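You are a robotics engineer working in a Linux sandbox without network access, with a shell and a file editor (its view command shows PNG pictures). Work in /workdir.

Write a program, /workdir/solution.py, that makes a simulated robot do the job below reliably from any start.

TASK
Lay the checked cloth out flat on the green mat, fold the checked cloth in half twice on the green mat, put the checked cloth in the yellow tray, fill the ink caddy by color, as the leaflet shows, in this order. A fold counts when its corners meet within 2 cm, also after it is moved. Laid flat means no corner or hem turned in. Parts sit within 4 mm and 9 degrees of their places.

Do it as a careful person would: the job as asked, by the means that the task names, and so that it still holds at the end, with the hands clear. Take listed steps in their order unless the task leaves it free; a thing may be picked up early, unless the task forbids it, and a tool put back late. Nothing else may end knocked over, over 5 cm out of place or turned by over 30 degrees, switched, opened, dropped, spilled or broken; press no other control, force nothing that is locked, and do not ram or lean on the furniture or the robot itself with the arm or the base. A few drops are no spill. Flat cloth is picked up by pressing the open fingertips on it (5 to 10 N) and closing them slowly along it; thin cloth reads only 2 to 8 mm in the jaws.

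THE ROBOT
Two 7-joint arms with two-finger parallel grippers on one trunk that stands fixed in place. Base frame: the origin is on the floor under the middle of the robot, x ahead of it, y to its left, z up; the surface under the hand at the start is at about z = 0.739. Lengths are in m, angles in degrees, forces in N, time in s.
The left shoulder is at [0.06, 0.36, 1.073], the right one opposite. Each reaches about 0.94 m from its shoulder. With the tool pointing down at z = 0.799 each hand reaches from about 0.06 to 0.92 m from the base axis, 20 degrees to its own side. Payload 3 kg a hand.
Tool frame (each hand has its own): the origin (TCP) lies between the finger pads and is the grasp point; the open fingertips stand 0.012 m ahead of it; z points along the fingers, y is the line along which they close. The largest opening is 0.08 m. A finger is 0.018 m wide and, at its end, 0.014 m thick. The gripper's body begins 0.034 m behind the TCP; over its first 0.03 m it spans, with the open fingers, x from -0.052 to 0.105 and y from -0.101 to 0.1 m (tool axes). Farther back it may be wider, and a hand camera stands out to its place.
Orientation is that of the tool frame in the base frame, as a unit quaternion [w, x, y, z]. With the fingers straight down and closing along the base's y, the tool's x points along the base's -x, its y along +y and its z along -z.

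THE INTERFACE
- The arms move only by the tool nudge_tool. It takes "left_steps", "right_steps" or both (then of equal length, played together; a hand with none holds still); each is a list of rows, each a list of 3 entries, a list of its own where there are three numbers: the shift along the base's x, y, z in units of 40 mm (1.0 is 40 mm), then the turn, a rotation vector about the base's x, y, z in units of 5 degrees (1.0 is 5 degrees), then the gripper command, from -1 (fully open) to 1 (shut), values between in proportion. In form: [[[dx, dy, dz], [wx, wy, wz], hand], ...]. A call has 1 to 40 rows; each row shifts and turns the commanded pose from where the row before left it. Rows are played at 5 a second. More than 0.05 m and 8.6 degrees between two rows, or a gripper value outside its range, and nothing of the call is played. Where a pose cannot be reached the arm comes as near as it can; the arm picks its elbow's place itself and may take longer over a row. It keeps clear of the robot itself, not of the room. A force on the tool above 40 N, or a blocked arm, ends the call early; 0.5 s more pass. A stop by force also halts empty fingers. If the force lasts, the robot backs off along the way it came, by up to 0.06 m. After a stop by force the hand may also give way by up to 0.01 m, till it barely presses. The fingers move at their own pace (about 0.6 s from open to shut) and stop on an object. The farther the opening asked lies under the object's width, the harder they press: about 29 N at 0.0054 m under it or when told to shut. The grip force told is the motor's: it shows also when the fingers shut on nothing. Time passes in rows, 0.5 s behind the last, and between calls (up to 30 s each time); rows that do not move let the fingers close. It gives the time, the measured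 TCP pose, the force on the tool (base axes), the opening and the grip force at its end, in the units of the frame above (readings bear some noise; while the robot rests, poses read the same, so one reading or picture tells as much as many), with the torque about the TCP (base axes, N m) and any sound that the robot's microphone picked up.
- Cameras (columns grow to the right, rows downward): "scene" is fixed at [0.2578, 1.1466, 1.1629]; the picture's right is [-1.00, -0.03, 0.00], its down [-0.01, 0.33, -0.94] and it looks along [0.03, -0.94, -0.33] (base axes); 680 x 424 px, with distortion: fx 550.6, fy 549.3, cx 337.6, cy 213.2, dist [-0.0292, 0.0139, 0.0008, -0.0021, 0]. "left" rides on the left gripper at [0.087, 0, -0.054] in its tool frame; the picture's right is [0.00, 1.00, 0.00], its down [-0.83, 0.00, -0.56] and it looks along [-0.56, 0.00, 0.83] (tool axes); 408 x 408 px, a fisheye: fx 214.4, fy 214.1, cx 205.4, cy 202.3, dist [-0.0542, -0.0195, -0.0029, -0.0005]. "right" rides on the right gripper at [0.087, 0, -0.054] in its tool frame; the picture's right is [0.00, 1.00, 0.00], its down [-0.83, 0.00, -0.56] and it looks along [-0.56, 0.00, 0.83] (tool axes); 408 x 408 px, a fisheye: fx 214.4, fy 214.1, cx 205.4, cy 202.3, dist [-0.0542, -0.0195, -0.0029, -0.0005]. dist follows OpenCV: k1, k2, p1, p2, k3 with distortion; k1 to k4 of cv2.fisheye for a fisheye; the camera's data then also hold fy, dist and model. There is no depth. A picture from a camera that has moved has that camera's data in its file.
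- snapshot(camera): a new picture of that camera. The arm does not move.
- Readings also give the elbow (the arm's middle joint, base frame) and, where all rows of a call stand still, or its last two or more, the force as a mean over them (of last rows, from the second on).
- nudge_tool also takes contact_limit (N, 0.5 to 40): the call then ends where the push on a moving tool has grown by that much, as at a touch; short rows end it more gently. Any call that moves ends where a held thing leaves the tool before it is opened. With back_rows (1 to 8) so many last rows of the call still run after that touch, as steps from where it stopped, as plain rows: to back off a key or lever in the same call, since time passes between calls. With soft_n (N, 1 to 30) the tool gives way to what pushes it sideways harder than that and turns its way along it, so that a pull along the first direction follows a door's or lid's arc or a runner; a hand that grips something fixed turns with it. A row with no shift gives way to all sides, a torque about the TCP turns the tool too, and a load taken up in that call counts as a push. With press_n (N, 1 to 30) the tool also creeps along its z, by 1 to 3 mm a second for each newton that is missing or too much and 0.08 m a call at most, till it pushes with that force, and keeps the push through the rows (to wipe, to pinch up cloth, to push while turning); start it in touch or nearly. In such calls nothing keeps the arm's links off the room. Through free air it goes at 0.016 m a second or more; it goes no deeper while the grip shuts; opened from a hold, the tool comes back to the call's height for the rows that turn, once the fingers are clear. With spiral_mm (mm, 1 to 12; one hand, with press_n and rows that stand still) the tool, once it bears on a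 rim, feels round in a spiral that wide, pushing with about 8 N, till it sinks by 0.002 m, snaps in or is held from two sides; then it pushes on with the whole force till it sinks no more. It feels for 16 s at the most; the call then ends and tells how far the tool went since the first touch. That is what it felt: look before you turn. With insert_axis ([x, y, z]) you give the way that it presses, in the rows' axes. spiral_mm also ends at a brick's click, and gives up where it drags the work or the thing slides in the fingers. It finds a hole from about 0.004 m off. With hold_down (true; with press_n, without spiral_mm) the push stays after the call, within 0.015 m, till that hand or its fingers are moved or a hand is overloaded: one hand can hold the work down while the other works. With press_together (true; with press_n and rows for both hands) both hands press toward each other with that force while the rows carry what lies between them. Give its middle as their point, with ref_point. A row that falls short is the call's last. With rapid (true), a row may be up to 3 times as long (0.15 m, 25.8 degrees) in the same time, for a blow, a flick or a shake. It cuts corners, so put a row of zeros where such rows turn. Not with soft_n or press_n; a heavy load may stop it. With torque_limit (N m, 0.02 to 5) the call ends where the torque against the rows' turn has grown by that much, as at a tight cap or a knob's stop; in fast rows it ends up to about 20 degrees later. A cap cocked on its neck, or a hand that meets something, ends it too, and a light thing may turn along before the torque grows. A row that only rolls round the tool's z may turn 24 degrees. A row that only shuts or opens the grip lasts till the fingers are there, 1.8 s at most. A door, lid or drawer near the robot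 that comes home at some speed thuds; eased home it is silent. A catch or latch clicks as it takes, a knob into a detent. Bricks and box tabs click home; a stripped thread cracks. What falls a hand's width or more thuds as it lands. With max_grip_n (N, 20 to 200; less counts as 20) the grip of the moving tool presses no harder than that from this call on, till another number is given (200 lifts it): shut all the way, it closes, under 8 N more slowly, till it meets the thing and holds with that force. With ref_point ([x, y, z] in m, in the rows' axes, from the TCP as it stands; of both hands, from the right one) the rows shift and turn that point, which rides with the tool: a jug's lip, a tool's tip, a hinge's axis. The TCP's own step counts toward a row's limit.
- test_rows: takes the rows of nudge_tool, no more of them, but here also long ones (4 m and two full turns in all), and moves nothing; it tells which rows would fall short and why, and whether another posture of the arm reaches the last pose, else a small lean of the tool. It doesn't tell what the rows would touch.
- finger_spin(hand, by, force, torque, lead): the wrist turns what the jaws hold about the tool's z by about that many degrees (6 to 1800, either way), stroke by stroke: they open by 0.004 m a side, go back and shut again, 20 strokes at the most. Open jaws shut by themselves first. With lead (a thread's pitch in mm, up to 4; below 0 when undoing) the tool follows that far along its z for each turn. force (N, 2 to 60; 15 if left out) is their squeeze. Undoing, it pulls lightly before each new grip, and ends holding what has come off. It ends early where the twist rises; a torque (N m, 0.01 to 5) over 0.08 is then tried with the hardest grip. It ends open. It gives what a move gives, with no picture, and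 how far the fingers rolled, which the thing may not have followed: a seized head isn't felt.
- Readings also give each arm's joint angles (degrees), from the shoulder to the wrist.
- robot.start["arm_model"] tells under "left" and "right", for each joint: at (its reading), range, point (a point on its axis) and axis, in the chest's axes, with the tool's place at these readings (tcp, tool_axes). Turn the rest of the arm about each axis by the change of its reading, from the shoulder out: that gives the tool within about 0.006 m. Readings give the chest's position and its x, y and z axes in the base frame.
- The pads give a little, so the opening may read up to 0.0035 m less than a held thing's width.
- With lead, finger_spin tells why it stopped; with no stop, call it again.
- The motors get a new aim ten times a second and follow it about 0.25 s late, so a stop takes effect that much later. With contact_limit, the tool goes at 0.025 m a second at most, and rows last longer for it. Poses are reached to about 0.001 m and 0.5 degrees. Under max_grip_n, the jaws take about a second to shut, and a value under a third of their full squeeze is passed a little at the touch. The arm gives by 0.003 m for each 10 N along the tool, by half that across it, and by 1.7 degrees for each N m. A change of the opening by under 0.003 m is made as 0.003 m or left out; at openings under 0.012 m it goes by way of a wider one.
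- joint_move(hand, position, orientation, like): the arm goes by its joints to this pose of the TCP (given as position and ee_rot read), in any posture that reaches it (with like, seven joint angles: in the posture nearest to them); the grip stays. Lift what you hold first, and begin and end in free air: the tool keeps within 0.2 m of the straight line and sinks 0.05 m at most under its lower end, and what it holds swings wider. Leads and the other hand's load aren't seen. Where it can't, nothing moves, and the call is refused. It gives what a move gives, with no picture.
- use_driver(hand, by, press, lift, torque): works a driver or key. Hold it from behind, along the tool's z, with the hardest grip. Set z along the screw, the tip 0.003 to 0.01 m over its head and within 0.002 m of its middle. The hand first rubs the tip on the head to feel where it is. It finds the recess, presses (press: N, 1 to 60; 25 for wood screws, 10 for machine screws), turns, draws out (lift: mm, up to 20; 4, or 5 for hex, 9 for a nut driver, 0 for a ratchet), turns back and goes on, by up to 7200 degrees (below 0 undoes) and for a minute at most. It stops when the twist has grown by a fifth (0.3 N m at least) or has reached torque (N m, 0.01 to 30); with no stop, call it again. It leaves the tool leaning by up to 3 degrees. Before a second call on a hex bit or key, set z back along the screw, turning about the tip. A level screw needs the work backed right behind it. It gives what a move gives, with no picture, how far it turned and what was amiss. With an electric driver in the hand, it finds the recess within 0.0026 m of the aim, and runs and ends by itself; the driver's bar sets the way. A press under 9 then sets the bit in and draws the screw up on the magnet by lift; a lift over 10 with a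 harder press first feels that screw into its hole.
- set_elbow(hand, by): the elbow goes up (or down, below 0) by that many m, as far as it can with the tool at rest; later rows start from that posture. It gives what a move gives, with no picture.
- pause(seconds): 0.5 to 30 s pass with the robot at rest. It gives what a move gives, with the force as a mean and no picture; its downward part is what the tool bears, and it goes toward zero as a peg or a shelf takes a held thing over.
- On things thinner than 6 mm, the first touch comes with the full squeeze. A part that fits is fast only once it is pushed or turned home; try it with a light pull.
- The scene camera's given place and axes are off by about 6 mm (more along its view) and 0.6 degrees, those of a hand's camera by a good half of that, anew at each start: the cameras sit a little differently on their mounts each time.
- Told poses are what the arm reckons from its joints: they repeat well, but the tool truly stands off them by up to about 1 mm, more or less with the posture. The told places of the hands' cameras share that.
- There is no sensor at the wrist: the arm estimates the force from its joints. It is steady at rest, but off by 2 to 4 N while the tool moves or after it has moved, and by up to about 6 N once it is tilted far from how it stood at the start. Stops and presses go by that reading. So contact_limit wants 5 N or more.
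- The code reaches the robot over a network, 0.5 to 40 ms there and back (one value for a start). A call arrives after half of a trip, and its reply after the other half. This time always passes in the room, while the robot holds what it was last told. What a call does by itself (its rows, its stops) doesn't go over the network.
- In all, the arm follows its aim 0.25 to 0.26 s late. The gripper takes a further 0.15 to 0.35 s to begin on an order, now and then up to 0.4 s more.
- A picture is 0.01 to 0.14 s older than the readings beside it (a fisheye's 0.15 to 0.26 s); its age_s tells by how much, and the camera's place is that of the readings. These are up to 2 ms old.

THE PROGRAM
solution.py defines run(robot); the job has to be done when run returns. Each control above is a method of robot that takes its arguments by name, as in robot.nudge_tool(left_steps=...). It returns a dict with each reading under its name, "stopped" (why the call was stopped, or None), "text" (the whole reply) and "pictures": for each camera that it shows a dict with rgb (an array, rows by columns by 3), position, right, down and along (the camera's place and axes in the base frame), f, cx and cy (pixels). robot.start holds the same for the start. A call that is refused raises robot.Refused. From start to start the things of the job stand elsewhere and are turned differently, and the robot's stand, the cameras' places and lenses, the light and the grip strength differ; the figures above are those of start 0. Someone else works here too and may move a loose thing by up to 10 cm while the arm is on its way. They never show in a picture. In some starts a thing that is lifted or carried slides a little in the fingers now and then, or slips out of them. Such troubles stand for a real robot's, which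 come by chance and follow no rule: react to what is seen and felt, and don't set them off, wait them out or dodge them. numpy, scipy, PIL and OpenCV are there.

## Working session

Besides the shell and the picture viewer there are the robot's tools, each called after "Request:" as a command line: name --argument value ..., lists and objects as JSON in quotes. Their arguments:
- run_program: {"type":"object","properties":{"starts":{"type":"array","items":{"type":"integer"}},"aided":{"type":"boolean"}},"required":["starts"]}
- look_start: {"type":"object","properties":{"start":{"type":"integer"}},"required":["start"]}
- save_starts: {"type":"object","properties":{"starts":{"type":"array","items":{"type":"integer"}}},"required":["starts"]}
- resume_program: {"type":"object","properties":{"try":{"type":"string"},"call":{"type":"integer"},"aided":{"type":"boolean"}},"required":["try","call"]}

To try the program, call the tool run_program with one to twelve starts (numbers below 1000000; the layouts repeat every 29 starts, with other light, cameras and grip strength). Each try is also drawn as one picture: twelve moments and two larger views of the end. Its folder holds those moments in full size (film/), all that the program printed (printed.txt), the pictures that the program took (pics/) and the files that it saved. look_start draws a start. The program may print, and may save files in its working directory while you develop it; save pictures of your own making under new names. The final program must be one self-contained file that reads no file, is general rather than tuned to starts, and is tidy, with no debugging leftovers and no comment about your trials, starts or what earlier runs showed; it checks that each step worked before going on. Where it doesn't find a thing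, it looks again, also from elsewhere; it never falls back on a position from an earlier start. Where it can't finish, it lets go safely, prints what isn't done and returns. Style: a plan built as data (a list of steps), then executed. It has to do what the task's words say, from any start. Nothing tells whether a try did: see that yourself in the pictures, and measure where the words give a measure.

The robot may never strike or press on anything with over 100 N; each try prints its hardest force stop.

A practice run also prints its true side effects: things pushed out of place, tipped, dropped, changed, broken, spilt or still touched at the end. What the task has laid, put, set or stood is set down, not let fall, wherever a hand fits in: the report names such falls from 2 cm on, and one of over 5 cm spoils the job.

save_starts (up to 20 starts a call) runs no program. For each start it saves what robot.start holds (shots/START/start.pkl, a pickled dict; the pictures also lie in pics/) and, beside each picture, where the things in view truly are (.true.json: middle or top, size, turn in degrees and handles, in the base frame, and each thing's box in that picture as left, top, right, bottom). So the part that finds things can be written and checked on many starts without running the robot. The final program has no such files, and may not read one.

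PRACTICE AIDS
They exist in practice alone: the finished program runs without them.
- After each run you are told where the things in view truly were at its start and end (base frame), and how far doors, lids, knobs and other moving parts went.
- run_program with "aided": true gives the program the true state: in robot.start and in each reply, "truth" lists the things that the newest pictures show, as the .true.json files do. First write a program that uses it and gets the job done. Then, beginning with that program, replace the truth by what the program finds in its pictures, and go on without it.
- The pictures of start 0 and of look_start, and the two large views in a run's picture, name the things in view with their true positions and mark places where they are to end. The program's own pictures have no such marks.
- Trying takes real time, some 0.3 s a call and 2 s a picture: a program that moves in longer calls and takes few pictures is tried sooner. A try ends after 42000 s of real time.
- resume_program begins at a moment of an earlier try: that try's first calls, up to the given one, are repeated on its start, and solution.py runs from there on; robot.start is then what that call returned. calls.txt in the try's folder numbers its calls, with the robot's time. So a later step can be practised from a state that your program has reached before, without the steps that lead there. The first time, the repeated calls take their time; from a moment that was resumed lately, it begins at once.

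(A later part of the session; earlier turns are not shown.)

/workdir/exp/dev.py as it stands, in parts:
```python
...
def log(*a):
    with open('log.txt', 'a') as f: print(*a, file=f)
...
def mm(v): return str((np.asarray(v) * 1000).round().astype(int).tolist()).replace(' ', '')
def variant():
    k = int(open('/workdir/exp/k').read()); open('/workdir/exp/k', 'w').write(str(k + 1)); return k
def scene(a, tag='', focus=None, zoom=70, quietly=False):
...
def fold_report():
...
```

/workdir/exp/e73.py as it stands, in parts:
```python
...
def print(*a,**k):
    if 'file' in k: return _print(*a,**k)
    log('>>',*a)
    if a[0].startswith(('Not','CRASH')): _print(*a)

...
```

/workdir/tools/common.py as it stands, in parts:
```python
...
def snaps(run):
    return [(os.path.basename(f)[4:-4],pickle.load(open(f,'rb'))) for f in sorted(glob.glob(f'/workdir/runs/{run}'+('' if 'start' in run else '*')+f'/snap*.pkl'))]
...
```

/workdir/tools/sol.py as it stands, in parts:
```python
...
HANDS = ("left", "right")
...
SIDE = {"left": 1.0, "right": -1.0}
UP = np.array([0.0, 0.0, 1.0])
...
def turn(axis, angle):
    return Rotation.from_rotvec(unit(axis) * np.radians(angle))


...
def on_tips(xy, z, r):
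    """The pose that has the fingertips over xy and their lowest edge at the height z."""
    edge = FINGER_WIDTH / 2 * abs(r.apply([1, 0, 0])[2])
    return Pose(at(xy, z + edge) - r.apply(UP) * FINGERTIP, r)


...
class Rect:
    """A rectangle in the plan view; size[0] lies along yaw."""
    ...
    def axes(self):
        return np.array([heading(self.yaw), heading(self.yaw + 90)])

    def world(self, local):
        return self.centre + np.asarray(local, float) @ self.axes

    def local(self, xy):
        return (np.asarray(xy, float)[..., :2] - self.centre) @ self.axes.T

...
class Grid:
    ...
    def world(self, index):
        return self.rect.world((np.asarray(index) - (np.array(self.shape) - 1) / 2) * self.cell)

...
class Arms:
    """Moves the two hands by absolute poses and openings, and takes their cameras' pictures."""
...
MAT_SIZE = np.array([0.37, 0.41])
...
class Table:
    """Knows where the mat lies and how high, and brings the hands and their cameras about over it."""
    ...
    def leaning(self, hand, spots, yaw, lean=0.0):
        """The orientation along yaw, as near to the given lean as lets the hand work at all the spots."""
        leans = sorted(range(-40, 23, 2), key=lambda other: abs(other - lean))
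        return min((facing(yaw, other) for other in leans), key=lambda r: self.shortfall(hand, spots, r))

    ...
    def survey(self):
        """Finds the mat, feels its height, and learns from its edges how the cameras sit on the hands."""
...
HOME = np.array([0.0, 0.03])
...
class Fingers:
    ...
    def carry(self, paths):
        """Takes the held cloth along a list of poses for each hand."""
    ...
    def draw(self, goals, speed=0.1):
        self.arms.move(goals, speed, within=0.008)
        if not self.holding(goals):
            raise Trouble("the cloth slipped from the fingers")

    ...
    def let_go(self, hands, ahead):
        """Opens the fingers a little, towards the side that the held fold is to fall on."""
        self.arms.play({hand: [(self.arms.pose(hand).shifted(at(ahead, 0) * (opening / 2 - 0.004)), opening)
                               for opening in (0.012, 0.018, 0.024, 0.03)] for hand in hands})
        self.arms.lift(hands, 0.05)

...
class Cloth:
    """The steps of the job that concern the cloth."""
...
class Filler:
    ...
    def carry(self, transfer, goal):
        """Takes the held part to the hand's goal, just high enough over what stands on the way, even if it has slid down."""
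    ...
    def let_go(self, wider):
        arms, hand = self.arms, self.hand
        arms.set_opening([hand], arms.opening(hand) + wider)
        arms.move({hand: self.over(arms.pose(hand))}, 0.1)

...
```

```bash
cd /workdir/tools && cat common.py | head -50; sed -n 1,200p ../exp/dev.py; python - <<'E'
from common import *
for n,o in snaps('126_start256'):
    k=int(n.split('_')[0])
    if k in (20,25,27,28,29,34,36,38):
        t=[x for x in o['truth'] if x['name']=='checked cloth'] if isinstance(o.get('truth'),list) else o.get('truth')
        print(n, t)
E
```

```text
import pickle,json,numpy as np,cv2
def load(s): return pickle.load(open(f'/workdir/shots/{s}/start.pkl','rb'))
def truth(s):
    out={}
    for c in ('scene','left','right'):
        for t in json.load(open(f'/workdir/shots/{s}/pics/000_{c}.true.json'))['things']:
            out.setdefault(t['name'],{}).update({k:v for k,v in t.items() if k!='box'})
    return out
def save(n,im): cv2.imwrite('/workdir/v/'+n+'.png',im[...,::-1] if im.ndim==3 else im)
def grid(ims,nc):
    h=max(i.shape[0] for i in ims);w=max(i.shape[1] for i in ims)
    nr=-(-len(ims)//nc);G=np.zeros((nr*h,nc*w,3),np.uint8)
    for k,i in enumerate(ims):
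        if i.ndim==2:i=np.dstack([i]*3)
        G[k//nc*h:k//nc*h+i.shape[0],k%nc*w:k%nc*w+i.shape[1]]=i
    return G
def lab(im,t):
    im=np.ascontiguousarray(im).copy();cv2.putText(im,str(t),(4,16),0,0.55,(0,0,0),3);cv2.putText(im,str(t),(4,16),0,0.55,(255,255,0),1);return im
import glob,os
def snaps(run):
    return [(os.path.basename(f)[4:-4],pickle.load(open(f,'rb'))) for f in sorted(glob.glob(f'/workdir/runs/{run}'+('' if 'start' in run else '*')+f'/snap*.pkl'))]
def pic(o): return list(o['pictures'].values())[0]
def project(p,P):
    d=np.asarray(P,float)-p['position'];x=d@np.array(p['right']);y=d@np.array(p['down']);z=d@np.array(p['along'])
    k=p['dist']
    if p['model']=='fisheye':
        r=np.hypot(x,y)+1e-12;t=np.arctan2(r,z);td=t*(1+k[0]*t**2+k[1]*t**4+k[2]*t**6+k[3]*t**8);td=np.where(t>1.35,9,td)
        u=x/r*td;v=y/r*td
    else:
        z=np.maximum(z,1e-3);a=x/z;b=y/z;r2=a*a+b*b;f=1+k[0]*r2+k[1]*r2**2
        u=a*f+2*k[2]*a*b+k[3]*(r2+2*a*a);v=b*f+k[2]*(r2+2*b*b)+2*k[3]*a*b
    return np.stack([p['cx']+p['f']*u,p['cy']+p['fy']*v],-1)
def plane(p,c,ex,ey,w,h,res):
    a=(np.arange(int(w/res))*res-w/2);b=(np.arange(int(h/res))*res-h/2)
    P=np.array(c)+a[None,:,None]*np.array(ex)+b[:,None,None]*np.array(ey)
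    uv=project(p,P).astype(np.float32)
    return cv2.remap(p['rgb'],uv[...,0],uv[...,1],cv2.INTER_CUBIC)
def top(p,c,w,h,res): return plane(p,c,[0,-1,0],[-1,0,0],w,h,res)
# ---- development hooks
import pickle, os, time, sys, traceback
_T0 = time.time(); _N = [0]; TRUTH = {}
np.set_printoptions(precision=4, suppress=True, linewidth=200)
def log(*a):
    with open('log.txt', 'a') as f: print(*a, file=f)
_picture = Arms.picture
def _pic(self, hand):
    o = self.robot.snapshot(camera=hand)
    for t in o.get('truth') or []: TRUTH.setdefault(t['name'], {}).update(t)
    p = Picture(o["pictures"][hand], self.pose(hand), self.opening(hand), self.mount[hand])
    names = [f.name for f in traceback.extract_stack()[:-1] if f.filename == __file__ or 'solution' in f.filename]
    names = [n for n in names if n not in ('run', 'look_at', 'look_from', '<listcomp>', '<lambda>', '_w')]
    _N[0] += 1; p.number = _N[0]
    pickle.dump(dict(o, tool=(p.tool.p, p.tool.r.as_quat()), opening=p.opening, mount=self.mount[hand], clock=self.state['clock'], table=getattr(self, 'tab', None) and self.tab.mat and (self.tab.mat.centre, self.tab.mat.size, self.tab.mat.yaw, self.tab.mat_z)),
                open('snap%03d_%s_%s.pkl' % (_N[0], hand[0], '.'.join(names[-2:])), 'wb'))
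    return p
Arms.picture = _pic
_play = Arms.play
def _pl(self, tracks, **k):
    s = _play(self, tracks, **k)
    extra = [l for l in self.state['text'].split('\n') if not l.startswith(('stops so far', 'left_', 'right_', 'chest', 'clock', 'left joints', 'right joints'))]
    with open('moves.txt', 'a') as f:
        print('%.1f' % self.state['clock'], '%.0f' % (time.time() - _T0), '.'.join(x.name for x in traceback.extract_stack()[-5:-1]), k, *[(h, len(t), t[-1][0].p, self.pose(h).p, '%.1f' % self.pose(h).gap(t[-1][0])[1], self.opening(h), self.state[h + '_gripper_force'], self.state[h + '_contact_force'], self.state[h + '_joint angles']) for h, t in tracks.items()], extra, file=f)
    if extra and 'as much as was asked' not in extra[0] and not ('press_n' in k and 'left the tool' in extra[0]): log('   !! %.1f' % self.state['clock'], '.'.join(x.name for x in traceback.extract_stack()[-4:-1]), ' | '.join(extra)[:110])
    return s
Arms.play = _pl
_tinit = Table.__init__
def _ti(self, arms): _tinit(self, arms); arms.tab = self
Table.__init__ = _ti
_survey = Table.survey
def _sv(self):
    key = '/workdir/exp/cal_%s.pkl' % os.getcwd().split('start')[-1]
    if self.arms.robot.start.get('clock', 1) > 0:
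        c, s, y, self.mat_z, self.arms.mount = pickle.load(open(key, 'rb')); self.mat = Rect(c, s, y); self.edge = -0.2045
        self.arms.asked_opening = {h: self.arms.opening(h) if self.arms.state[h + '_gripper_force'] < 2 else 0 for h in HANDS}
        return
    _survey(self)
    pickle.dump((self.mat.centre, self.mat.size, self.mat.yaw, self.mat_z, self.arms.mount), open(key, 'wb'))
    log('survey', self.mat, '%.4f' % self.mat_z, self.arms.mount, TRUTH.get('green mat'))
Table.survey = _sv
def true_cloth():
    return np.array(TRUTH['checked cloth']['own_corners']) if 'checked cloth' in TRUTH else None
def mm(v): return str((np.asarray(v) * 1000).round().astype(int).tolist()).replace(' ', '')
def variant():
    k = int(open('/workdir/exp/k').read()); open('/workdir/exp/k', 'w').write(str(k + 1)); return k
def scene(a, tag='', focus=None, zoom=70, quietly=False):
    o = a.robot.snapshot(camera='scene')
    for t in o.get('truth') or []: TRUTH.setdefault(t['name'], {}).update(t)
    _N[0] += 1
    c = TRUTH.get('checked cloth')
    if focus is None and c: focus = np.array(c['centre']) + [0, 0, 0.02]
    pickle.dump(dict(o, focus=focus, zoom=zoom), open('snap%03d_s_%s.pkl' % (_N[0], tag), 'wb'))
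    if c and tag and not quietly: log('  #%d %s' % (_N[0], tag), (true_cloth() * 1000).round().astype(int).tolist(), 'top', c['top_z'], 'open', c['lies_open'])
    return true_cloth()
def quiet(f):
    def _w(robot):
        try: f(robot)
        except Exception as e:
            open('crash.txt', 'w').write(traceback.format_exc()); print('CRASH', repr(e), [(x.name, x.lineno) for x in traceback.extract_tb(e.__traceback__)[-4:]])
    return _w
def fold_report():
    c = true_cloth() * 1000
    m, t = TRUTH['green mat'], TRUTH.get('yellow tray')
    ref = t if t and np.linalg.norm(c.mean(0)[:2] / 1000 - (t.get('centre') or t['top'])[:2]) < 0.14 else m
    c = np.c_[Rect(np.zeros(2), 0, wrap(ref['yaw'], 90)).local(c), c[:, 2]]
    D = np.linalg.norm(c[:, None] - c, axis=-1); P = np.linalg.norm((c[:, None] - c)[..., :2], axis=-1)
    if D.max() < 90: return 'ALL4 %.0f ' % D.max() + mm((c[[2, 3, 0]] - c[1]) / 1000) + ' x%.0f' % c[0, 0]
    for pairs in (((0, 1), (3, 2)), ((0, 3), (1, 2))):
        if max(D[p] for p in pairs) < 90: return 'HALF ' + mm([(c[i] - c[j]) / 1000 for i, j in pairs])
    return 'sides ' + str([int(D[i, i - 1]) for i in range(4)])
def watch(cls, name, pic=True):
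    f = getattr(cls, name)
    def _w(self, *a, **k):
        try: return f(self, *a, **k)
        finally:
            ar = self.arms
            aided = 'truth' in ar.robot.start
            if aided: scene(ar, name, quietly=True)
            log('%.0f' % ar.state['clock'], 'c%d' % _CALLS[0], '#%d' % _N[0], name, *[round(ar.opening(h) * 1000, 1) for h in HANDS if 0 < ar.opening(h) < 0.012], *([fold_report(), 'top %.0f' % (1000 * (TRUTH['checked cloth']['top_z'] - ar.tab.mat_z)), TRUTH['checked cloth']['lies_open']] if aided else []))
    setattr(cls, name, _w)
_CALLS = [0]
_ainit = Arms.__init__
class _Counted:
    def __init__(s, r): s._r = r
    def __getattr__(s, n):
        v = getattr(s._r, n)
        if n in ('start', 'Refused'): return v
        _CALLS[0] += 1; return v
def _ai(self, robot): _ainit(self, _Counted(robot))
Arms.__init__ = _ai
_sinit = Sight.__init__
def _si(self, table, pictures, *a, **k):
    _sinit(self, table, pictures, *a, **k); r = self.rect
    log('   sight', [p.number for p in pictures], 'at', mm(table.mat.local(r.centre)), 'size', mm(r.size), 'yaw %.1f' % (r.yaw - table.mat.yaw), 'area %.2f' % (self.area / CLOTH_SIDE ** 2), 'gaps', mm(self.corner_gaps()))
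Sight.__init__ = _si
_follow = Sight.follow
def _fo(self, frame, outline):
    m = _follow(self, frame, outline); log('   follow', mm(frame.local(m.world([0.15, 0])) - [0.15, 0]), '%.1f' % (m.yaw - frame.yaw)); return m
Sight.follow = _fo
WATCH = ('pinch', 'unpleat', 'pat', 'slide', 'let_go')
for _n in WATCH: watch(Fingers, _n)
watch(Fingers, 'take_overhang')
START = int(os.getcwd().split('start')[-1])
def closeup(t, xy, yaw, hand=None, h=0.022):
    a = t.arms; r = facing(yaw, 22)
    pose = on_tips(np.asarray(xy)[:2] + 0.005 * heading(yaw), t.mat_z + h, r)
    hand = hand or max(HANDS, key=lambda k: min(a.reserve(k, pose), 0.05) + 0.001 * SIDE[k])
    if a.reserve(hand, pose) < 0.01: return
    t.make_room(hand, xy); t.travel({hand: pose}, FULL_OPENING); a.picture(hand)
020_s_slide [{'name': 'checked cloth', 'centre': [0.583, 0.193, 0.738], 'corners': [[0.727, 0.039, 0.738], [0.731, 0.341, 0.739], [0.428, 0.351, 0.738], [0.427, 0.052, 0.739]], 'top_z': 0.742, 'own_corners': [[0.428, 0.351, 0.738], [0.427, 0.052, 0.739], [0.727, 0.039, 0.738], [0.731, 0.341, 0.739]], 'lies_open': 1.0}]
025_l_attempt.fold_once [{'name': 'checked cloth', 'centre': [0.583, 0.193, 0.738], 'corners': [[0.727, 0.039, 0.738], [0.731, 0.341, 0.739], [0.428, 0.351, 0.738], [0.427, 0.052, 0.739]], 'top_z': 0.742, 'own_corners': [[0.428, 0.351, 0.738], [0.427, 0.052, 0.739], [0.727, 0.039, 0.738], [0.731, 0.341, 0.739]], 'lies_open': 1.0}]
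027_s_pinch [{'name': 'checked cloth', 'centre': [0.581, 0.192, 0.74], 'corners': [[0.716, 0.336, 0.739], [0.451, 0.354, 0.738], [0.445, 0.052, 0.739], [0.693, 0.035, 0.738]], 'top_z': 0.762, 'own_corners': [[0.451, 0.354, 0.738], [0.445, 0.052, 0.739], [0.693, 0.035, 0.738], [0.716, 0.336, 0.739]], 'lies_open': 0.87}]
028_s_let_go [{'name': 'checked cloth', 'centre': [0.522, 0.193, 0.74], 'corners': [[0.582, 0.042, 0.738], [0.603, 0.343, 0.738], [0.453, 0.337, 0.739], [0.452, 0.049, 0.738]], 'top_z': 0.755, 'own_corners': [[0.603, 0.343, 0.738], [0.556, 0.074, 0.738], [0.582, 0.042, 0.738], [0.598, 0.336, 0.741]], 'lies_open': 0.49}]
029_s_pat [{'name': 'checked cloth', 'centre': [0.523, 0.192, 0.74], 'corners': [[0.583, 0.042, 0.738], [0.602, 0.343, 0.738], [0.452, 0.335, 0.738], [0.452, 0.047, 0.738]], 'top_z': 0.755, 'own_corners': [[0.602, 0.343, 0.738], [0.558, 0.074, 0.738], [0.583, 0.042, 0.738], [0.596, 0.336, 0.741]], 'lies_open': 0.49}]
034_s_slide [{'name': 'checked cloth', 'centre': [0.501, 0.106, 0.739], 'corners': [[0.655, 0.032, 0.738], [0.642, 0.181, 0.738], [0.356, 0.171, 0.728], [0.361, 0.04, 0.723]], 'top_z': 0.755, 'own_corners': [[0.655, 0.032, 0.738], [0.383, 0.066, 0.738], [0.361, 0.04, 0.723], [0.647, 0.036, 0.741]], 'lies_open': 0.5}]
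036_s_take_overhang [{'name': 'checked cloth', 'centre': [0.5, 0.106, 0.74], 'corners': [[0.654, 0.031, 0.738], [0.642, 0.181, 0.738], [0.349, 0.167, 0.742], [0.349, 0.044, 0.751]], 'top_z': 0.761, 'own_corners': [[0.654, 0.031, 0.738], [0.381, 0.066, 0.737], [0.349, 0.044, 0.751], [0.647, 0.036, 0.741]], 'lies_open': 0.5}]
038_s_fold_again [{'name': 'checked cloth', 'centre': [0.537, 0.101, 0.741], 'corners': [[0.655, 0.031, 0.738], [0.642, 0.181, 0.738], [0.484, 0.18, 0.741], [0.405, 0.032, 0.751]], 'top_z': 0.764, 'own_corners': [[0.655, 0.031, 0.738], [0.405, 0.032, 0.751], [0.609, 0.045, 0.745], [0.647, 0.036, 0.741]], 'lies_open': 0.37}]
```

```bash
cd /workdir && cat exp/e47.py exp/e52.py tools/build.sh tools/fs.sh; cat src/90_plan.py src/30_arms.py; sed -n 88,96p runs/126_start256/calls.txt | cut -c1-150
```

```text
_print=print
def print(*a,**k):
    if 'file' in k: return _print(*a,**k)
    log('>>',*a)
    if not a[0].startswith('Done'): _print(*a)
for _n in ('fold_again','stow'): watch(Cloth,_n)
_mp=make_plan
def make_plan(r):
    p=_mp(r)[:5]
    for s in p: s.attempts=1
    return p
#!/bin/bash
# build.sh [extra files appended]
cd /workdir; cat src/*.py "$@" > solution.py; cat src/*.py > tools/sol.py
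if [ $# -gt 0 ]; then echo 'run = quiet(run)' >> solution.py; fi
python3 -m py_compile solution.py
#!/bin/bash
cd /workdir; for d in runs/$1*; do echo "${d#runs/}: $(grep -E "pat HALF|fold_again|stow|>> (Tr|Not)" $d/log.txt | grep -v '!!' | head -${2:-8} | sed -E 's/^[0-9]+ c[0-9]+ #[0-9]+ //; s/ALL4 //; s/ 0\.[0-9]+$//;s/pat HALF/H/;s/fold_again/Q/;s/stow/T/;s/ x[0-9-]+//;s/\],\[/ /g;s/\[\[/(/;s/\]\]/)/' | cut -c1-70 | paste -sd'|')"; done


# ---------------------------------------------------------------- the plan

@dataclass
class Step:
    """A step of the job: what it is to bring about, how it is done and checked, and how the hands let go if it fails."""
    goal: str
    act: Callable
    holds: Callable
    attempts: int
    let_go: Callable = lambda: None
    spoils_last: bool = False


def make_plan(robot):
    table = Table(Arms(robot))
    cloth, filler = Cloth(table), Filler(table)
    release = cloth.fingers.release
    return [
        Step("find the mat and the table's edge", table.survey, lambda: table.edge is not None, 3),
        Step("lay the cloth out flat on the mat", cloth.lay_flat, cloth.is_flat, 6, release),
        Step("fold the cloth in half", cloth.fold_once, cloth.is_halved, 5, release, spoils_last=True),
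        Step("fold the cloth in half again", cloth.fold_again, cloth.is_quartered, 4, release, spoils_last=True),
        Step("put the cloth in the tray", cloth.stow, cloth.is_stowed, 3, release, spoils_last=True),
        Step("fill the ink caddy by colour", filler.fill, filler.caddy.is_filled, 10, filler.release),
        Step("take the hands clear", table.withdraw, table.hands_clear, 2),
    ]


def execute(plan, troubles):
    """Does the steps in order; after a failure it goes on from the last result that still holds. Gives the steps left."""
    def attempt(action):
        try:
            return action()
        except troubles as trouble:
            print(f"Trouble: {trouble}")

    done = 0
    while done < len(plan) and plan[done].attempts:
        step = plan[done]
        step.attempts -= 1
        attempt(step.act)
        attempt(step.let_go)
        if attempt(step.holds):
            print(f"Done: {step.goal}")
            done += 1
        else:
            while plan[done].spoils_last and not attempt(plan[done - 1].holds):
                done -= 1
    return plan[done:]


def run(robot):
    *job, retreat = make_plan(robot)
    troubles = (Trouble, robot.Refused)
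    for step in execute(job, troubles) + execute([retreat], troubles):
        print(f"Not done: {step.goal}")
# ---------------------------------------------------------------- arms

class Arms:
    """Moves the two hands by absolute poses and openings, and takes their cameras' pictures."""
    ROW_TIME = 0.2
    WRIST_BACK, WRIST_ASIDE = 0.207, 0.088
    STRETCH_RANGE = (0.235, 0.712)

    def __init__(self, robot):
        self.robot = robot
        self.state = robot.start
        chest = np.array(robot.start["chest position"])
        self.shoulder = {h: chest + [0.06, 0.36 * SIDE[h], 0.0] for h in HANDS}
        self.asked_opening = {h: FULL_OPENING for h in HANDS}
        self.mount = {h: np.zeros(6) for h in HANDS}

    def pose(self, hand):
        w, x, y, z = self.state[hand + "_ee_rot"]
        return Pose(np.array(self.state[hand + "_position"]), Rotation.from_quat([x, y, z, w]))

    def opening(self, hand):
        return self.state[hand + "_opening"]

    def picture(self, hand):
        data = self.robot.snapshot(camera=hand)["pictures"][hand]
        return Picture(data, self.pose(hand), self.opening(hand), self.mount[hand])

    def bearing(self, hand, xy):
        return angle_of(np.asarray(xy)[:2] - self.shoulder[hand][:2])

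    def twist(self, hand, pose):
        """How far the wrist is rolled from the middle of its range."""
        return wrap(pose.yaw - self.bearing(hand, pose.p) + 45 * SIDE[hand])

    def reserve(self, hand, *poses):
        """How much reach is left at the worst of the poses; below 0 where one is out of reach."""
        least = np.inf
        for pose in poses:
            x, y, z = pose.r.inv().apply(self.shoulder[hand] - pose.p)
            stretch = np.hypot(np.hypot(x, y) - self.WRIST_ASIDE, z + self.WRIST_BACK)
            least = min(least, stretch - self.STRETCH_RANGE[0], self.STRETCH_RANGE[1] - stretch,
                        (152 - abs(self.twist(hand, pose))) * 0.004)
        return least

    def within_reach(self, hand, pose, reserve=0.02):
        """The pose, shifted along the line from the shoulder as little as it takes to reach it."""
        outward = at(heading(self.bearing(hand, pose.p)), 0)
        options = (pose.shifted(outward * shift) for shift in sorted(np.arange(-100, 60) * 0.005, key=abs))
        return next((option for option in options if self.reserve(hand, option) >= reserve), pose)

    @staticmethod
    def row(last, pose, opening):
        return [((pose.p - last.p) / 0.04).tolist(), ((pose.r * last.r.inv()).as_rotvec(degrees=True) / 5).tolist(),
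                float(np.clip(1 - 2 * opening / FULL_OPENING, -1, 1))]

    def can_reach(self, hand, poses):
        """Whether the robot says that the hand gets through all the poses."""
        rows = [self.row(last, pose, self.asked_opening[hand]) for last, pose in zip([self.pose(hand)] + poses, poses)]
        return "fall short" not in self.robot.test_rows(**{hand + "_steps": rows})["text"]

    def play(self, tracks, **options):
        """Plays a list of (pose, opening) for each hand, a row for each entry. Tells why it stopped, if it did."""
        rows = {}
        for hand, track in tracks.items():
            before = [self.pose(hand)] + [pose for pose, _ in track]
            rows[hand] = [self.row(last, *entry) for last, entry in zip(before, track)]
            self.asked_opening[hand] = track[-1][1]
        for first in range(0, max(map(len, rows.values())), 40):
            steps = {hand + "_steps": rows[hand][first:first + 40] for hand in rows}
            self.state = self.robot.nudge_tool(**steps, **options)
            if self.state["stopped"]:
                break
        return self.state["stopped"]

    def between(self, hand, start, goal, share):
        """A pose on the way to the goal, with the wrist rolling the way round that its range allows."""
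        roll = (self.twist(hand, goal) - self.twist(hand, start)
                + wrap(self.bearing(hand, goal.p) - self.bearing(hand, start.p)))
        if abs(wrap(goal.yaw - start.yaw)) < 20:
            roll = wrap(goal.yaw - start.yaw)
        pose = start.towards(Pose(goal.p, turn(UP, -roll) * goal.r), share)
        return Pose(pose.p, turn(UP, roll * share) * pose.r)

    def glide(self, goals, speed=0.2, opening=None, **options):
        """One straight move of each given hand, easing off at the end. Tells why it stopped, if it did."""
        starts = {hand: self.pose(hand) for hand in goals}
        rows = 1.0
        for hand, goal in goals.items():
            distance, angle = starts[hand].gap(self.between(hand, starts[hand], goal, 0.1))
            rows = max(rows, 10 * distance / (speed * self.ROW_TIME), 10 * angle / 7.5)
        pace = np.ones(int(np.ceil(rows)))
        if speed > 0.06 and rows > 1:
            pace = np.r_[0.5, pace[1:], 0.45, 0.15]
        shares = np.cumsum(pace) / pace.sum()
        return self.play({hand: [(self.between(hand, starts[hand], goal, share),
                                  self.asked_opening[hand] if opening is None else opening) for share in shares]
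                          for hand, goal in goals.items()}, **options)

    def move(self, goals, speed=0.2, opening=None, within=0.004):
        """Brings each given hand to its goal, or raises Trouble."""
        for _ in range(3):
            stopped = self.glide(goals, speed, opening)
            gaps = np.array([self.pose(hand).gap(goal) for hand, goal in goals.items()]).max(0)
            if gaps[0] <= within and gaps[1] <= 0.5 + 400 * within:
                return
            if stopped and "force" in stopped:
                raise Trouble("a hand met something on its way")
        if gaps[0] > within + 0.006 or gaps[1] > 5:
            raise Trouble("a hand cannot reach its goal")

    def lift(self, hands, height, speed=0.15):
        self.move({hand: self.pose(hand).raised(height) for hand in hands}, speed, within=0.01)

    def set_opening(self, hands, opening, **options):
        return self.play({hand: [(self.pose(hand), opening)] for hand in hands}, **options)

    def swing_elbow_out(self, hand):
        """Close to the shoulder, the arm presses steadily only with its elbow low."""
        above = self.state[hand + "_elbow"][2] - self.shoulder[hand][2]
        if np.linalg.norm((self.pose(hand).p - self.shoulder[hand])[:2]) < 0.42 and above > 0.18:
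            self.state = self.robot.set_elbow(hand=hand, by=0.16 - above)

    def is_wound_up(self, hand, way):
        """Whether a joint would come near the end of its range on the way."""
        start, angles = self.pose(hand), self.state[hand + "_joint angles"]
        if abs(angles[0] + wrap(self.bearing(hand, way[-1].p) - self.bearing(hand, start.p))) > 160:
            return True
        return angles[5] < 5 and not self.can_reach(hand, [
            self.between(hand, last, pose, share) for last, pose in zip([start] + way, way) for share in (0.33, 0.67, 1.0)])

    def unwind(self, hand, pose):
        """Brings the hand to the pose by the arm's joints, with the elbow up over the shoulder."""
        self.state = self.robot.joint_move(hand=hand, position=pose.p.tolist(), like=[0, 0, 0, 130, 0, 55, 0],
                                           orientation=np.roll(pose.r.as_quat(), 1).tolist())

    def touch_down(self, hand, goal, force=5.0, speed=0.015):
        """Goes slowly towards the goal until the hand meets something; tells whether it did."""
        return bool(self.glide({hand: goal}, speed, contact_limit=force))


88 127.1 s nudge_tool
89 137.5 s nudge_tool
90 138.4 s nudge_tool
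91 139.2 s nudge_tool
92 139.2 s snapshot
93 140.9 s nudge_tool
94 143.2 s nudge_tool
95 148.4 s nudge_tool
96 149.7 s nudge_tool
```

```bash
cd /workdir && cat > exp/e74.py <<'E'
def run(robot):
    table=Table(Arms(robot));table.survey();cl=Cloth(table);fingers=cl.fingers;mat=table.mat;a=table.arms
    k=variant()
    piece=Rect(mat.world([0.005,0.031]),np.array([.3,.297]),mat.yaw-1.5)
    lane = Rect(mat.world(HOME + [np.clip(0.565 - mat.centre[0], -0.015, 0.065), 0.0]), MAT_SIZE, mat.yaw)
    aside = {hand: 0.086 * SIDE[hand] for hand in HANDS}
    upright = {hand: table.leaning(hand, lane.world([[x, aside[hand]] for x in (-0.1, 0.1)]), lane.yaw - 90 * SIDE[hand], 10.0) for hand in HANDS}
    def pose(hand, frame, along, height):
        return on_tips(frame.world([along, aside[hand]]), table.mat_z + height, turn(UP, frame.yaw - lane.yaw) * upright[hand])
    def rp(tag):
        c=scene(a,tag,quietly=True);log(tag,mm(np.c_[lane.local(c),c[:,2]-table.mat_z]),fold_report())
    rp('start')
    fingers.draw({hand: pose(hand, piece, 0.02, 0.08) for hand in HANDS});rp('a')
    H=[0.16,0.19][k%2]
    fingers.draw({hand: pose(hand, lane, 0.11, H) for hand in HANDS});rp('b')
    prof=[([-0.08, 0.04, 0.12], [0.008, 0.115, 0.138]),([-0.08,0.04,0.075,0.11],[0.008,0.115,0.14,0.18])][k%2]
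    al=np.linspace(0.1,-0.1,23)
    for seg in (al[:1],al[1:4],al[4:8],al[8:14],al[14:]):
        fingers.carry({hand: [pose(hand, lane, along, np.interp(along, *prof)) for along in seg] for hand in HANDS});rp('c%.3f'%seg[-1])
    fingers.let_go(HANDS, -lane.axes[0]);rp('end')
E
echo 0 > exp/k; tools/build.sh exp/dev.py exp/devc.py exp/e47.py exp/e74.py
```

```text
(no output)
```

Request:
resume_program --try "126_start256" --call 92 --aided true

```text
start 256: the program ran to its end; ended at 154 s after 19 calls; force stops 0; side effects: none; picture: runs/127_start256/film.png
truly, at the start (base frame, m): checked cloth middle [0.474, 0.545, 0.732], its own corners [[0.362, 0.702, 0.679], [0.363, 0.402, 0.676], [0.615, 0.395, 0.736], [0.613, 0.676, 0.775]], 86% lying open; green mat top [0.578, 0.161, 0.737], turned -90.0 degrees; yellow tray top [0.745, 0.515, 0.739], turned -67.0 degrees; pink ink cube middle [0.438, -0.167, 0.745], turned 47.0 degrees; pink dauber middle [0.504, -0.212, 0.761], turned -37.0 degrees; pink ink refill middle [0.557, -0.242, 0.765], turned -138.0 degrees; yellow ink cube middle [0.428, -0.227, 0.745], turned -90.0 degrees; yellow dauber middle [0.471, -0.086, 0.761], turned -54.0 degrees; yellow ink refill middle [0.442, -0.27, 0.765], turned -177.0 degrees; blue ink cube middle [0.412, -0.095, 0.745], turned 92.0 degrees; blue dauber middle [0.528, -0.151, 0.761], turned 28.0 degrees; blue ink refill middle [0.49, -0.262, 0.765], turned 158.0 degrees; oak ink caddy middle [0.673, -0.164, 0.746], turned -90.0 degrees; ink caddy leaflet middle [0.892, -0.029, 0.868], turned -94.0 degrees
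truly, at the end (base frame, m): checked cloth middle [0.522, 0.193, 0.74], its own corners [[0.602, 0.345, 0.738], [0.558, 0.075, 0.738], [0.583, 0.042, 0.738], [0.597, 0.338, 0.741]], 49% lying open; green mat top [0.578, 0.161, 0.737], turned -90.0 degrees; yellow tray top [0.745, 0.515, 0.739], turned -67.0 degrees; pink ink cube middle [0.438, -0.167, 0.745], turned 47.0 degrees; pink dauber middle [0.504, -0.212, 0.761], turned -37.0 degrees; pink ink refill middle [0.557, -0.242, 0.765], turned -138.0 degrees; yellow ink cube middle [0.428, -0.227, 0.745], turned -90.0 degrees; yellow dauber middle [0.471, -0.086, 0.761], turned -54.0 degrees; yellow ink refill middle [0.442, -0.27, 0.765], turned -177.0 degrees; blue ink cube middle [0.412, -0.095, 0.745], turned 92.0 degrees; blue dauber middle [0.528, -0.151, 0.761], turned 28.0 degrees; blue ink refill middle [0.49, -0.262, 0.765], turned 158.0 degrees; oak ink caddy middle [0.673, -0.164, 0.746], turned -90.0 degrees; yellow tray middle [0.745, 0.515, 0.749], turned -67.0 degrees; ink caddy leaflet middle [0.892, -0.029, 0.868], turned -94.0 degrees
```

```bash
cd /workdir && cat runs/127*/log.txt
```

```text
start [[-116,162,2],[-119,-140,3],[129,-155,2],[149,146,3]] sides [265, 302, 248, 301]
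a [[-50,160,2],[-58,-140,3],[106,-155,2],[128,146,3]] sides [178, 300, 164, 302]
b [[94,153,17],[91,-113,19],[110,-148,43],[109,146,28]] HALF [[-15,7,-11],[-19,35,-24]]
c0.100 [[110,153,2],[88,-125,2],[105,-147,15],[113,145,3]] HALF [[-2,8,-1],[-17,22,-13]]
c0.073 [[109,154,2],[76,-125,2],[80,-143,4],[110,146,3]] HALF [[-1,8,-1],[-4,18,-2]]
c0.036 [[86,157,2],[54,-122,2],[72,-147,2],[87,149,4]] HALF [[-1,8,-2],[-18,25,0]]
c-0.018 [[82,156,2],[52,-115,2],[69,-148,2],[80,149,4]] HALF [[2,7,-2],[-17,33,0]]
c-0.100 [[36,153,2],[-5,-117,2],[19,-149,2],[31,146,5]] HALF [[5,7,-3],[-24,32,0]]
154 c18 #9 let_go HALF [[5,7,-3],[-25,33,0]] top 18 0.49
end [[35,154,2],[-6,-116,2],[19,-149,2],[30,147,5]] HALF [[5,7,-3],[-25,33,0]]
```

Request:
resume_program --try "126_start256" --call 92 --aided true

```text
start 256: the program ran to its end; ended at 154 s after 19 calls; force stops 0; side effects: none; picture: runs/128_start256/film.png
truly, at the start (base frame, m): checked cloth middle [0.474, 0.545, 0.732], its own corners [[0.362, 0.702, 0.679], [0.363, 0.402, 0.676], [0.615, 0.395, 0.736], [0.613, 0.676, 0.775]], 86% lying open; green mat top [0.578, 0.161, 0.737], turned -90.0 degrees; yellow tray top [0.745, 0.515, 0.739], turned -67.0 degrees; pink ink cube middle [0.438, -0.167, 0.745], turned 47.0 degrees; pink dauber middle [0.504, -0.212, 0.761], turned -37.0 degrees; pink ink refill middle [0.557, -0.242, 0.765], turned -138.0 degrees; yellow ink cube middle [0.428, -0.227, 0.745], turned -90.0 degrees; yellow dauber middle [0.471, -0.086, 0.761], turned -54.0 degrees; yellow ink refill middle [0.442, -0.27, 0.765], turned -177.0 degrees; blue ink cube middle [0.412, -0.095, 0.745], turned 92.0 degrees; blue dauber middle [0.528, -0.151, 0.761], turned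 28.0 degrees; blue ink refill middle [0.49, -0.262, 0.765], turned 158.0 degrees; oak ink caddy middle [0.673, -0.164, 0.746], turned -90.0 degrees; ink caddy leaflet middle [0.892, -0.029, 0.868], turned -94.0 degrees
truly, at the end (base frame, m): checked cloth middle [0.523, 0.192, 0.74], its own corners [[0.604, 0.344, 0.738], [0.58, 0.078, 0.738], [0.585, 0.044, 0.738], [0.598, 0.336, 0.741]], 49% lying open; green mat top [0.578, 0.161, 0.737], turned -90.0 degrees; yellow tray top [0.745, 0.515, 0.739], turned -67.0 degrees; pink ink refill middle [0.557, -0.242, 0.765], turned -138.0 degrees; blue ink cube middle [0.412, -0.095, 0.745], turned 92.0 degrees; blue dauber middle [0.528, -0.151, 0.761], turned 28.0 degrees; oak ink caddy middle [0.673, -0.164, 0.746], turned -90.0 degrees; yellow tray middle [0.745, 0.515, 0.749], turned -67.0 degrees; ink caddy leaflet middle [0.892, -0.029, 0.868], turned -94.0 degrees
```

```bash
cd /workdir && cat runs/128*/log.txt; grep -h " pinch 2\.[0-9] 2\.[0-9] sides" runs/1[0-2][0-9]_start*/log.txt | sed 's/.*sides//' | awk '{print $1,$3}' | tr -d '[,' | paste -sd'|'; grep -l "0\.086\|aside" exp/e*.py | tr '\n' ' '
```

```text
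start [[-116,162,2],[-119,-140,3],[129,-155,2],[149,146,3]] sides [265, 302, 248, 301]
a [[-51,160,2],[-58,-140,3],[105,-155,2],[128,146,3]] sides [179, 300, 163, 302]
b [[106,151,46],[101,-114,48],[115,-150,73],[125,142,57]] HALF [[-18,9,-11],[-14,36,-25]]
c0.100 [[87,152,26],[82,-116,28],[102,-150,52],[103,144,36]] HALF [[-15,8,-10],[-20,35,-24]]
c0.073 [[71,153,2],[61,-120,2],[78,-149,21],[95,143,6]] HALF [[-23,11,-4],[-17,29,-19]]
c0.036 [[79,154,2],[45,-127,2],[60,-146,2],[75,145,4]] HALF [[4,9,-2],[-15,19,0]]
c-0.018 [[80,154,2],[45,-123,2],[71,-147,2],[75,145,5]] HALF [[5,9,-3],[-26,24,0]]
c-0.100 [[38,154,2],[16,-112,2],[19,-147,2],[32,145,5]] HALF [[6,9,-3],[-3,35,0]]
154 c18 #9 let_go HALF [[6,8,-3],[-5,34,0]] top 22 0.49
end [[37,153,2],[16,-113,2],[21,-147,2],[31,145,5]] HALF [[6,8,-3],[-5,34,0]]
267 268|261 266|266 267|266 262|265 263|266 264|265 259|264 262|271 248|273 248|268 266|257 264|267 264|258 263|266 264|263 261|265 263|266 265|267 267|262 265|267 265|259 264|266 266|264 263|266 264|267 266|265 268|261 264|262 261|262 263|265 265|263 265|259 266|261 262|260 266|267 266|265 265|266 267|266 266|262 268|263 266|264 270|261 267|263 265|263 263|266 264|256 259|268 250|267 262|260 266|257 261|268 264|262 262|268 265|267 263|256 259|268 264|267 263|261 264|259 260|266 266|268 263|266 266|266 266|135 83|259 259|258 261|260 262|258 260|267 264|265 248|267 266|260 262
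exp/e22.py exp/e23.py exp/e24.py exp/e55.py exp/e74.py 
```

```bash
cd /workdir && for r in 126_start256 117_start24 113_start24 126_start255; do echo == $r; grep "pinch" $r 2>/dev/null; grep -n "pinch" runs/$r/moves.txt | head -8 | sed -E 's/array//g; s/attempt\.//' | cut -c1-520; grep -A3 "sight \[2[3-9]\]" runs/$r/log.txt | head -0; done
```

```text
== 126_start256
60:124.1 149 pinch.land.move.glide {} ('left', 2, ([0.585 , 0.28  , 0.7593]), ([0.5851, 0.2805, 0.7592]), '0.4', 0.044, 0.0, [-0.3, 0.1, 0.4], [-10.5, 32.9, 16.5, 129.0, 2.5, 19.1, -91.0]) ('right', 2, ([0.5793, 0.1036, 0.7593]), ([0.5791, 0.1035, 0.7601]), '0.1', 0.044, 0.1, [0.7, 0.4, 1.1], [28.4, 50.2, 13.7, 95.0, -5.4, 29.4, -46.8]) []
61:125.6 152 pinch.land.touch_down.glide {'contact_limit': 5.0} ('left', 7, ([0.585 , 0.28  , 0.7383]), ([0.5854, 0.2794, 0.7514]), '0.3', 0.044, 0.1, [0.8, 0.6, 0.8], [-10.3, 34.1, 16.3, 128.6, 2.3, 18.2, -91.0]) ["stopped in row 5 (left hand): the force on the tool changed by as much as was asked; the commanded pose now lies on the row's line, as far along as the tool got"]
62:127.1 156 pinch.land.touch_down.glide {'contact_limit': 5.0} ('right', 8, ([0.5793, 0.1036, 0.7383]), ([0.5799, 0.1039, 0.7514]), '0.1', 0.044, 0.3, [-1.3, 0.6, 1.2], [28.5, 51.4, 13.5, 94.4, -5.6, 28.9, -46.8]) ["stopped in row 5 (right hand): the force on the tool changed by as much as was asked; the commanded pose now lies on the row's line, as far along as the tool got"]
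63:137.5 186 fold_once._w.pinch {'press_n': 8} ('left', 26, ([0.5854, 0.2797, 0.7515]), ([0.5865, 0.2787, 0.7516]), '0.2', 0.0022, 25.8, [-0.8, 1.2, 7.7], [-10.4, 34.3, 16.4, 128.4, 2.1, 18.1, -90.8]) ('right', 26, ([0.5799, 0.1039, 0.7514]), ([0.58  , 0.1048, 0.751 ]), '0.3', 0.0022, 24.8, [-0.7, 0.6, 8.5], [28.8, 51.5, 13.3, 94.3, -5.8, 28.6, -46.5]) []
64:138.4 191 _w.pinch.move.glide {} ('left', 2, ([0.5865, 0.2787, 0.7616]), ([0.5854, 0.2789, 0.7573]), '0.3', 0.0022, 25.3, [1.0, 0.7, -1.2], [-10.8, 33.2, 16.9, 128.9, 2.3, 18.9, -90.9]) ('right', 2, ([0.58  , 0.1048, 0.761 ]), ([0.5789, 0.1048, 0.7565]), '0.2', 0.0022, 24.9, [-0.9, 1.2, 0.3], [28.6, 50.7, 13.5, 94.8, -5.8, 29.0, -46.4]) []
65:139.2 195 _w.pinch.move.glide {} ('left', 1, ([0.5865, 0.2787, 0.7616]), ([0.586 , 0.2787, 0.7614]), '0.2', 0.0022, 24.6, [0.1, -0.2, -0.2], [-10.9, 32.7, 16.9, 129.3, 2.3, 18.7, -90.8]) ('right', 1, ([0.58  , 0.1048, 0.761 ]), ([0.5805, 0.1039, 0.7608]), '0.2', 0.0022, 24.5, [-1.2, 1.3, 1.1], [28.4, 50.2, 13.6, 94.9, -5.7, 29.3, -46.6]) []
111:246.2 390 pinch.land.move.glide {} ('left', 2, ([0.4308, 0.0659, 0.7579]), ([0.4307, 0.0662, 0.7582]), '0.4', 0.056, 0.0, [1.0, 0.5, 1.5], [8.3, 30.0, 23.7, 137.6, -38.7, 18.3, -110.6]) []
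112:247.8 395 pinch.land.touch_down.glide {'contact_limit': 5.0} ('left', 8, ([0.4308, 0.0659, 0.7369]), ([0.431 , 0.066 , 0.7507]), '0.4', 0.056, 0.0, [2.1, 2.4, 0.1], [9.5, 31.2, 22.2, 137.1, -40.1, 17.4, -109.4]) ["stopped in row 5 (left hand): the force on the tool changed by as much as was asked; the commanded pose now lies on the row's line, as far along as the tool got"]
== 117_start24
60:124.1 150 pinch.land.move.glide {} ('left', 2, ([0.5883, 0.2795, 0.7598]), ([0.5895, 0.2785, 0.7601]), '0.3', 0.0436, 0.0, [-1.3, 0.8, 1.5], [-8.5, 32.9, 14.9, 128.2, 5.4, 19.5, -92.9]) ('right', 2, ([0.5833, 0.103 , 0.7598]), ([0.5835, 0.1034, 0.7609]), '0.1', 0.0439, 0.0, [0.5, -0.3, -3.1], [27.3, 50.8, 14.7, 94.2, -6.7, 29.9, -46.8]) []
61:125.7 153 pinch.land.touch_down.glide {'contact_limit': 5.0} ('left', 8, ([0.5883, 0.2795, 0.7388]), ([0.589 , 0.2792, 0.7521]), '0.4', 0.0436, 0.1, [-2.9, 1.2, 0.0], [-8.4, 34.1, 14.7, 127.9, 5.2, 18.7, -92.9]) ["stopped in row 5 (left hand): the force on the tool changed by as much as was asked; the commanded pose now lies on the row's line, as far along as the tool got"]
62:127.3 156 pinch.land.touch_down.glide {'contact_limit': 5.0} ('right', 8, ([0.5833, 0.103 , 0.7388]), ([0.5837, 0.1035, 0.7517]), '0.1', 0.0439, 0.1, [1.1, -0.6, -2.5], [27.4, 51.9, 14.5, 93.6, -6.8, 29.4, -46.8]) ["stopped in row 5 (right hand): the force on the tool changed by as much as was asked; the commanded pose now lies on the row's line, as far along as the tool got"]
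63:137.8 182 fold_once._w.pinch {'press_n': 8} ('left', 26, ([0.5891, 0.2792, 0.7521]), ([0.5906, 0.2783, 0.7518]), '0.3', 0.0022, 42.5, [-1.3, 0.7, 7.8], [-8.4, 34.3, 14.8, 127.7, 4.9, 18.4, -92.6]) ('right', 26, ([0.5837, 0.1035, 0.7517]), ([0.5846, 0.1054, 0.7515]), '0.3', 0.0022, 42.5, [1.2, 1.3, 8.1], [27.7, 52.2, 14.3, 93.2, -7.1, 29.2, -46.4]) []
64:138.7 185 _w.pinch.move.glide {} ('left', 2, ([0.5906, 0.2783, 0.7618]), ([0.5893, 0.2782, 0.7571]), '0.3', 0.0022, 43.2, [-1.7, -0.4, -1.6], [-8.7, 33.3, 15.1, 128.2, 5.1, 19.1, -92.5]) ('right', 2, ([0.5846, 0.1054, 0.7615]), ([0.5835, 0.105 , 0.755 ]), '0.2', 0.0022, 42.5, [-0.6, -0.5, -2.2], [27.6, 51.6, 14.5, 93.6, -7.0, 29.6, -46.4]) []
65:139.5 188 _w.pinch.move.glide {} ('left', 1, ([0.5906, 0.2783, 0.7618]), ([0.5905, 0.2782, 0.7624]), '0.3', 0.0022, 42.8, [-1.6, 1.0, -0.1], [-8.8, 32.7, 15.3, 128.2, 5.1, 19.7, -92.4]) ('right', 1, ([0.5846, 0.1054, 0.7615]), ([0.5842, 0.1055, 0.7614]), '0.2', 0.0022, 43.0, [1.0, -1.1, -3.7], [27.4, 50.9, 14.6, 93.7, -7.0, 30.2, -46.4]) []
== 113_start24
58:121.1 110 pinch.land.move.glide {} ('left', 2, ([0.5867, 0.2774, 0.7597]), ([0.5865, 0.2767, 0.7596]), '0.3', 0.0436, 0.0, [-2.5, 0.9, -0.9], [-6.2, 32.5, 13.2, 128.7, 9.1, 19.1, -94.4]) ('right', 2, ([0.5849, 0.1009, 0.7597]), ([0.5849, 0.1016, 0.7599]), '0.1', 0.0443, 0.1, [1.4, 0.0, -3.2], [26.9, 50.9, 14.9, 94.0, -7.0, 30.1, -47.7]) []
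59:122.5 112 pinch.land.touch_down.glide {'contact_limit': 5.0} ('left', 7, ([0.5867, 0.2774, 0.7387]), ([0.5873, 0.2769, 0.7522]), '0.2', 0.0436, 0.1, [-2.1, -0.2, 0.7], [-6.1, 33.7, 13.1, 128.2, 8.9, 18.3, -94.4]) ["stopped in row 4 (left hand): the force on the tool changed by as much as was asked; the commanded pose now lies on the row's line, as far along as the tool got"]
60:124.0 115 pinch.land.touch_down.glide {'contact_limit': 5.0} ('right', 8, ([0.5849, 0.1009, 0.7387]), ([0.5851, 0.1013, 0.7518]), '0.4', 0.0443, 0.1, [0.6, -0.2, -3.0], [26.8, 52.0, 14.9, 93.5, -7.2, 29.7, -48.1]) ["stopped in row 5 (right hand): the force on the tool changed by as much as was asked; the commanded pose now lies on the row's line, as far along as the tool got"]
61:131.0 129 fold_once._w.pinch {'press_n': 8} ('left', 26, ([0.5873, 0.2769, 0.7522]), ([0.5885, 0.2762, 0.752 ]), '0.2', 0.0022, 42.8, [-1.0, 0.7, 6.8], [-6.0, 33.8, 13.1, 128.1, 8.7, 18.1, -93.9]) ('right', 26, ([0.5851, 0.1013, 0.7518]), ([0.5867, 0.1033, 0.7516]), '0.4', 0.0022, 41.2, [1.8, 0.2, 7.4], [26.8, 52.4, 14.9, 93.0, -7.1, 29.5, -47.8]) []
62:131.9 131 _w.pinch.move.glide {} ('left', 2, ([0.5885, 0.2762, 0.762 ]), ([0.587 , 0.276 , 0.7582]), '0.3', 0.0022, 43.0, [0.7, 1.5, -2.7], [-6.3, 32.7, 13.4, 128.6, 8.8, 18.8, -93.9]) ('right', 2, ([0.5867, 0.1033, 0.7616]), ([0.5852, 0.1018, 0.7549]), '0.3', 0.0022, 40.8, [0.5, 0.7, -2.8], [26.6, 51.7, 15.2, 93.6, -7.0, 29.8, -47.8]) []
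63:132.6 132 _w.pinch.move.glide {} ('left', 1, ([0.5885, 0.2762, 0.762 ]), ([0.5887, 0.2762, 0.7617]), '0.2', 0.0022, 42.8, [-2.7, 0.4, -0.1], [-6.4, 32.3, 13.5, 128.5, 8.8, 19.3, -93.8]) ('right', 1, ([0.5867, 0.1033, 0.7616]), ([0.5865, 0.1036, 0.7614]), '0.4', 0.0022, 41.7, [-0.8, -0.1, -4.0], [26.6, 51.2, 15.3, 93.4, -6.9, 30.7, -47.8]) []
== 126_start255
72:145.2 169 pinch.land.move.glide {} ('left', 2, ([0.6748, 0.1194, 0.7639]), ([0.6754, 0.1199, 0.7645]), '0.2', 0.044, 0.1, [-1.3, 0.8, 1.5], [-0.2, 47.6, 21.2, 101.1, -10.3, 32.0, -71.9]) ('right', 2, ([ 0.6622, -0.0567,  0.7639]), ([ 0.6617, -0.0571,  0.7641]), '0.2', 0.0443, 0.1, [0.6, 0.2, -0.1], [14.5, 46.8, 11.9, 99.9, 0.8, 29.4, -63.8]) []
73:146.7 173 pinch.land.touch_down.glide {'contact_limit': 5.0} ('left', 8, ([0.6748, 0.1194, 0.7429]), ([0.6748, 0.1191, 0.7564]), '0.5', 0.044, 0.0, [-0.5, 0.2, 0.7], [0.6, 48.5, 20.4, 100.7, -10.8, 31.5, -71.0]) ["stopped in row 5 (left hand): the force on the tool changed by as much as was asked; the commanded pose now lies on the row's line, as far along as the tool got"]
74:148.3 177 pinch.land.touch_down.glide {'contact_limit': 5.0} ('right', 8, ([ 0.6622, -0.0567,  0.7429]), ([ 0.6628, -0.0571,  0.7562]), '0.2', 0.0443, 0.0, [1.1, -1.1, 0.4], [14.6, 47.9, 11.8, 99.2, 0.6, 28.9, -63.8]) ["stopped in row 5 (right hand): the force on the tool changed by as much as was asked; the commanded pose now lies on the row's line, as far along as the tool got"]
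75:158.8 205 fold_once._w.pinch {'press_n': 8} ('left', 26, ([0.6748, 0.119 , 0.7564]), ([0.6756, 0.1181, 0.7559]), '0.4', 0.0021, 33.8, [-1.1, 1.5, 8.3], [0.5, 48.6, 20.5, 100.8, -10.9, 30.8, -71.1]) ('right', 26, ([ 0.6628, -0.0571,  0.7562]), ([ 0.6633, -0.0557,  0.7555]), '0.4', 0.0021, 34.1, [-0.3, 0.4, 8.6], [14.9, 48.1, 11.6, 99.0, 0.1, 28.8, -63.3]) []
76:159.7 209 _w.pinch.move.glide {} ('left', 2, ([0.6756, 0.1181, 0.7659]), ([0.6748, 0.1182, 0.7614]), '0.3', 0.0021, 33.8, [-0.5, 1.1, -3.2], [0.3, 47.8, 20.9, 101.2, -10.7, 31.3, -71.1]) ('right', 2, ([ 0.6633, -0.0557,  0.7655]), ([ 0.6618, -0.0561,  0.761 ]), '0.2', 0.0021, 34.4, [-0.3, -0.5, -1.0], [14.7, 47.2, 11.7, 99.6, 0.2, 29.2, -63.2]) []
77:160.5 211 _w.pinch.move.glide {} ('left', 1, ([0.6756, 0.1181, 0.7659]), ([0.6752, 0.1186, 0.7656]), '0.3', 0.0021, 33.8, [-0.7, 1.5, -3.3], [0.1, 47.4, 21.0, 101.4, -10.5, 31.7, -71.2]) ('right', 1, ([ 0.6633, -0.0557,  0.7655]), ([ 0.664 , -0.0561,  0.7657]), '0.2', 0.0021, 34.5, [1.0, -0.7, -0.4], [14.6, 46.8, 11.8, 99.4, 0.2, 29.7, -63.2]) []
```

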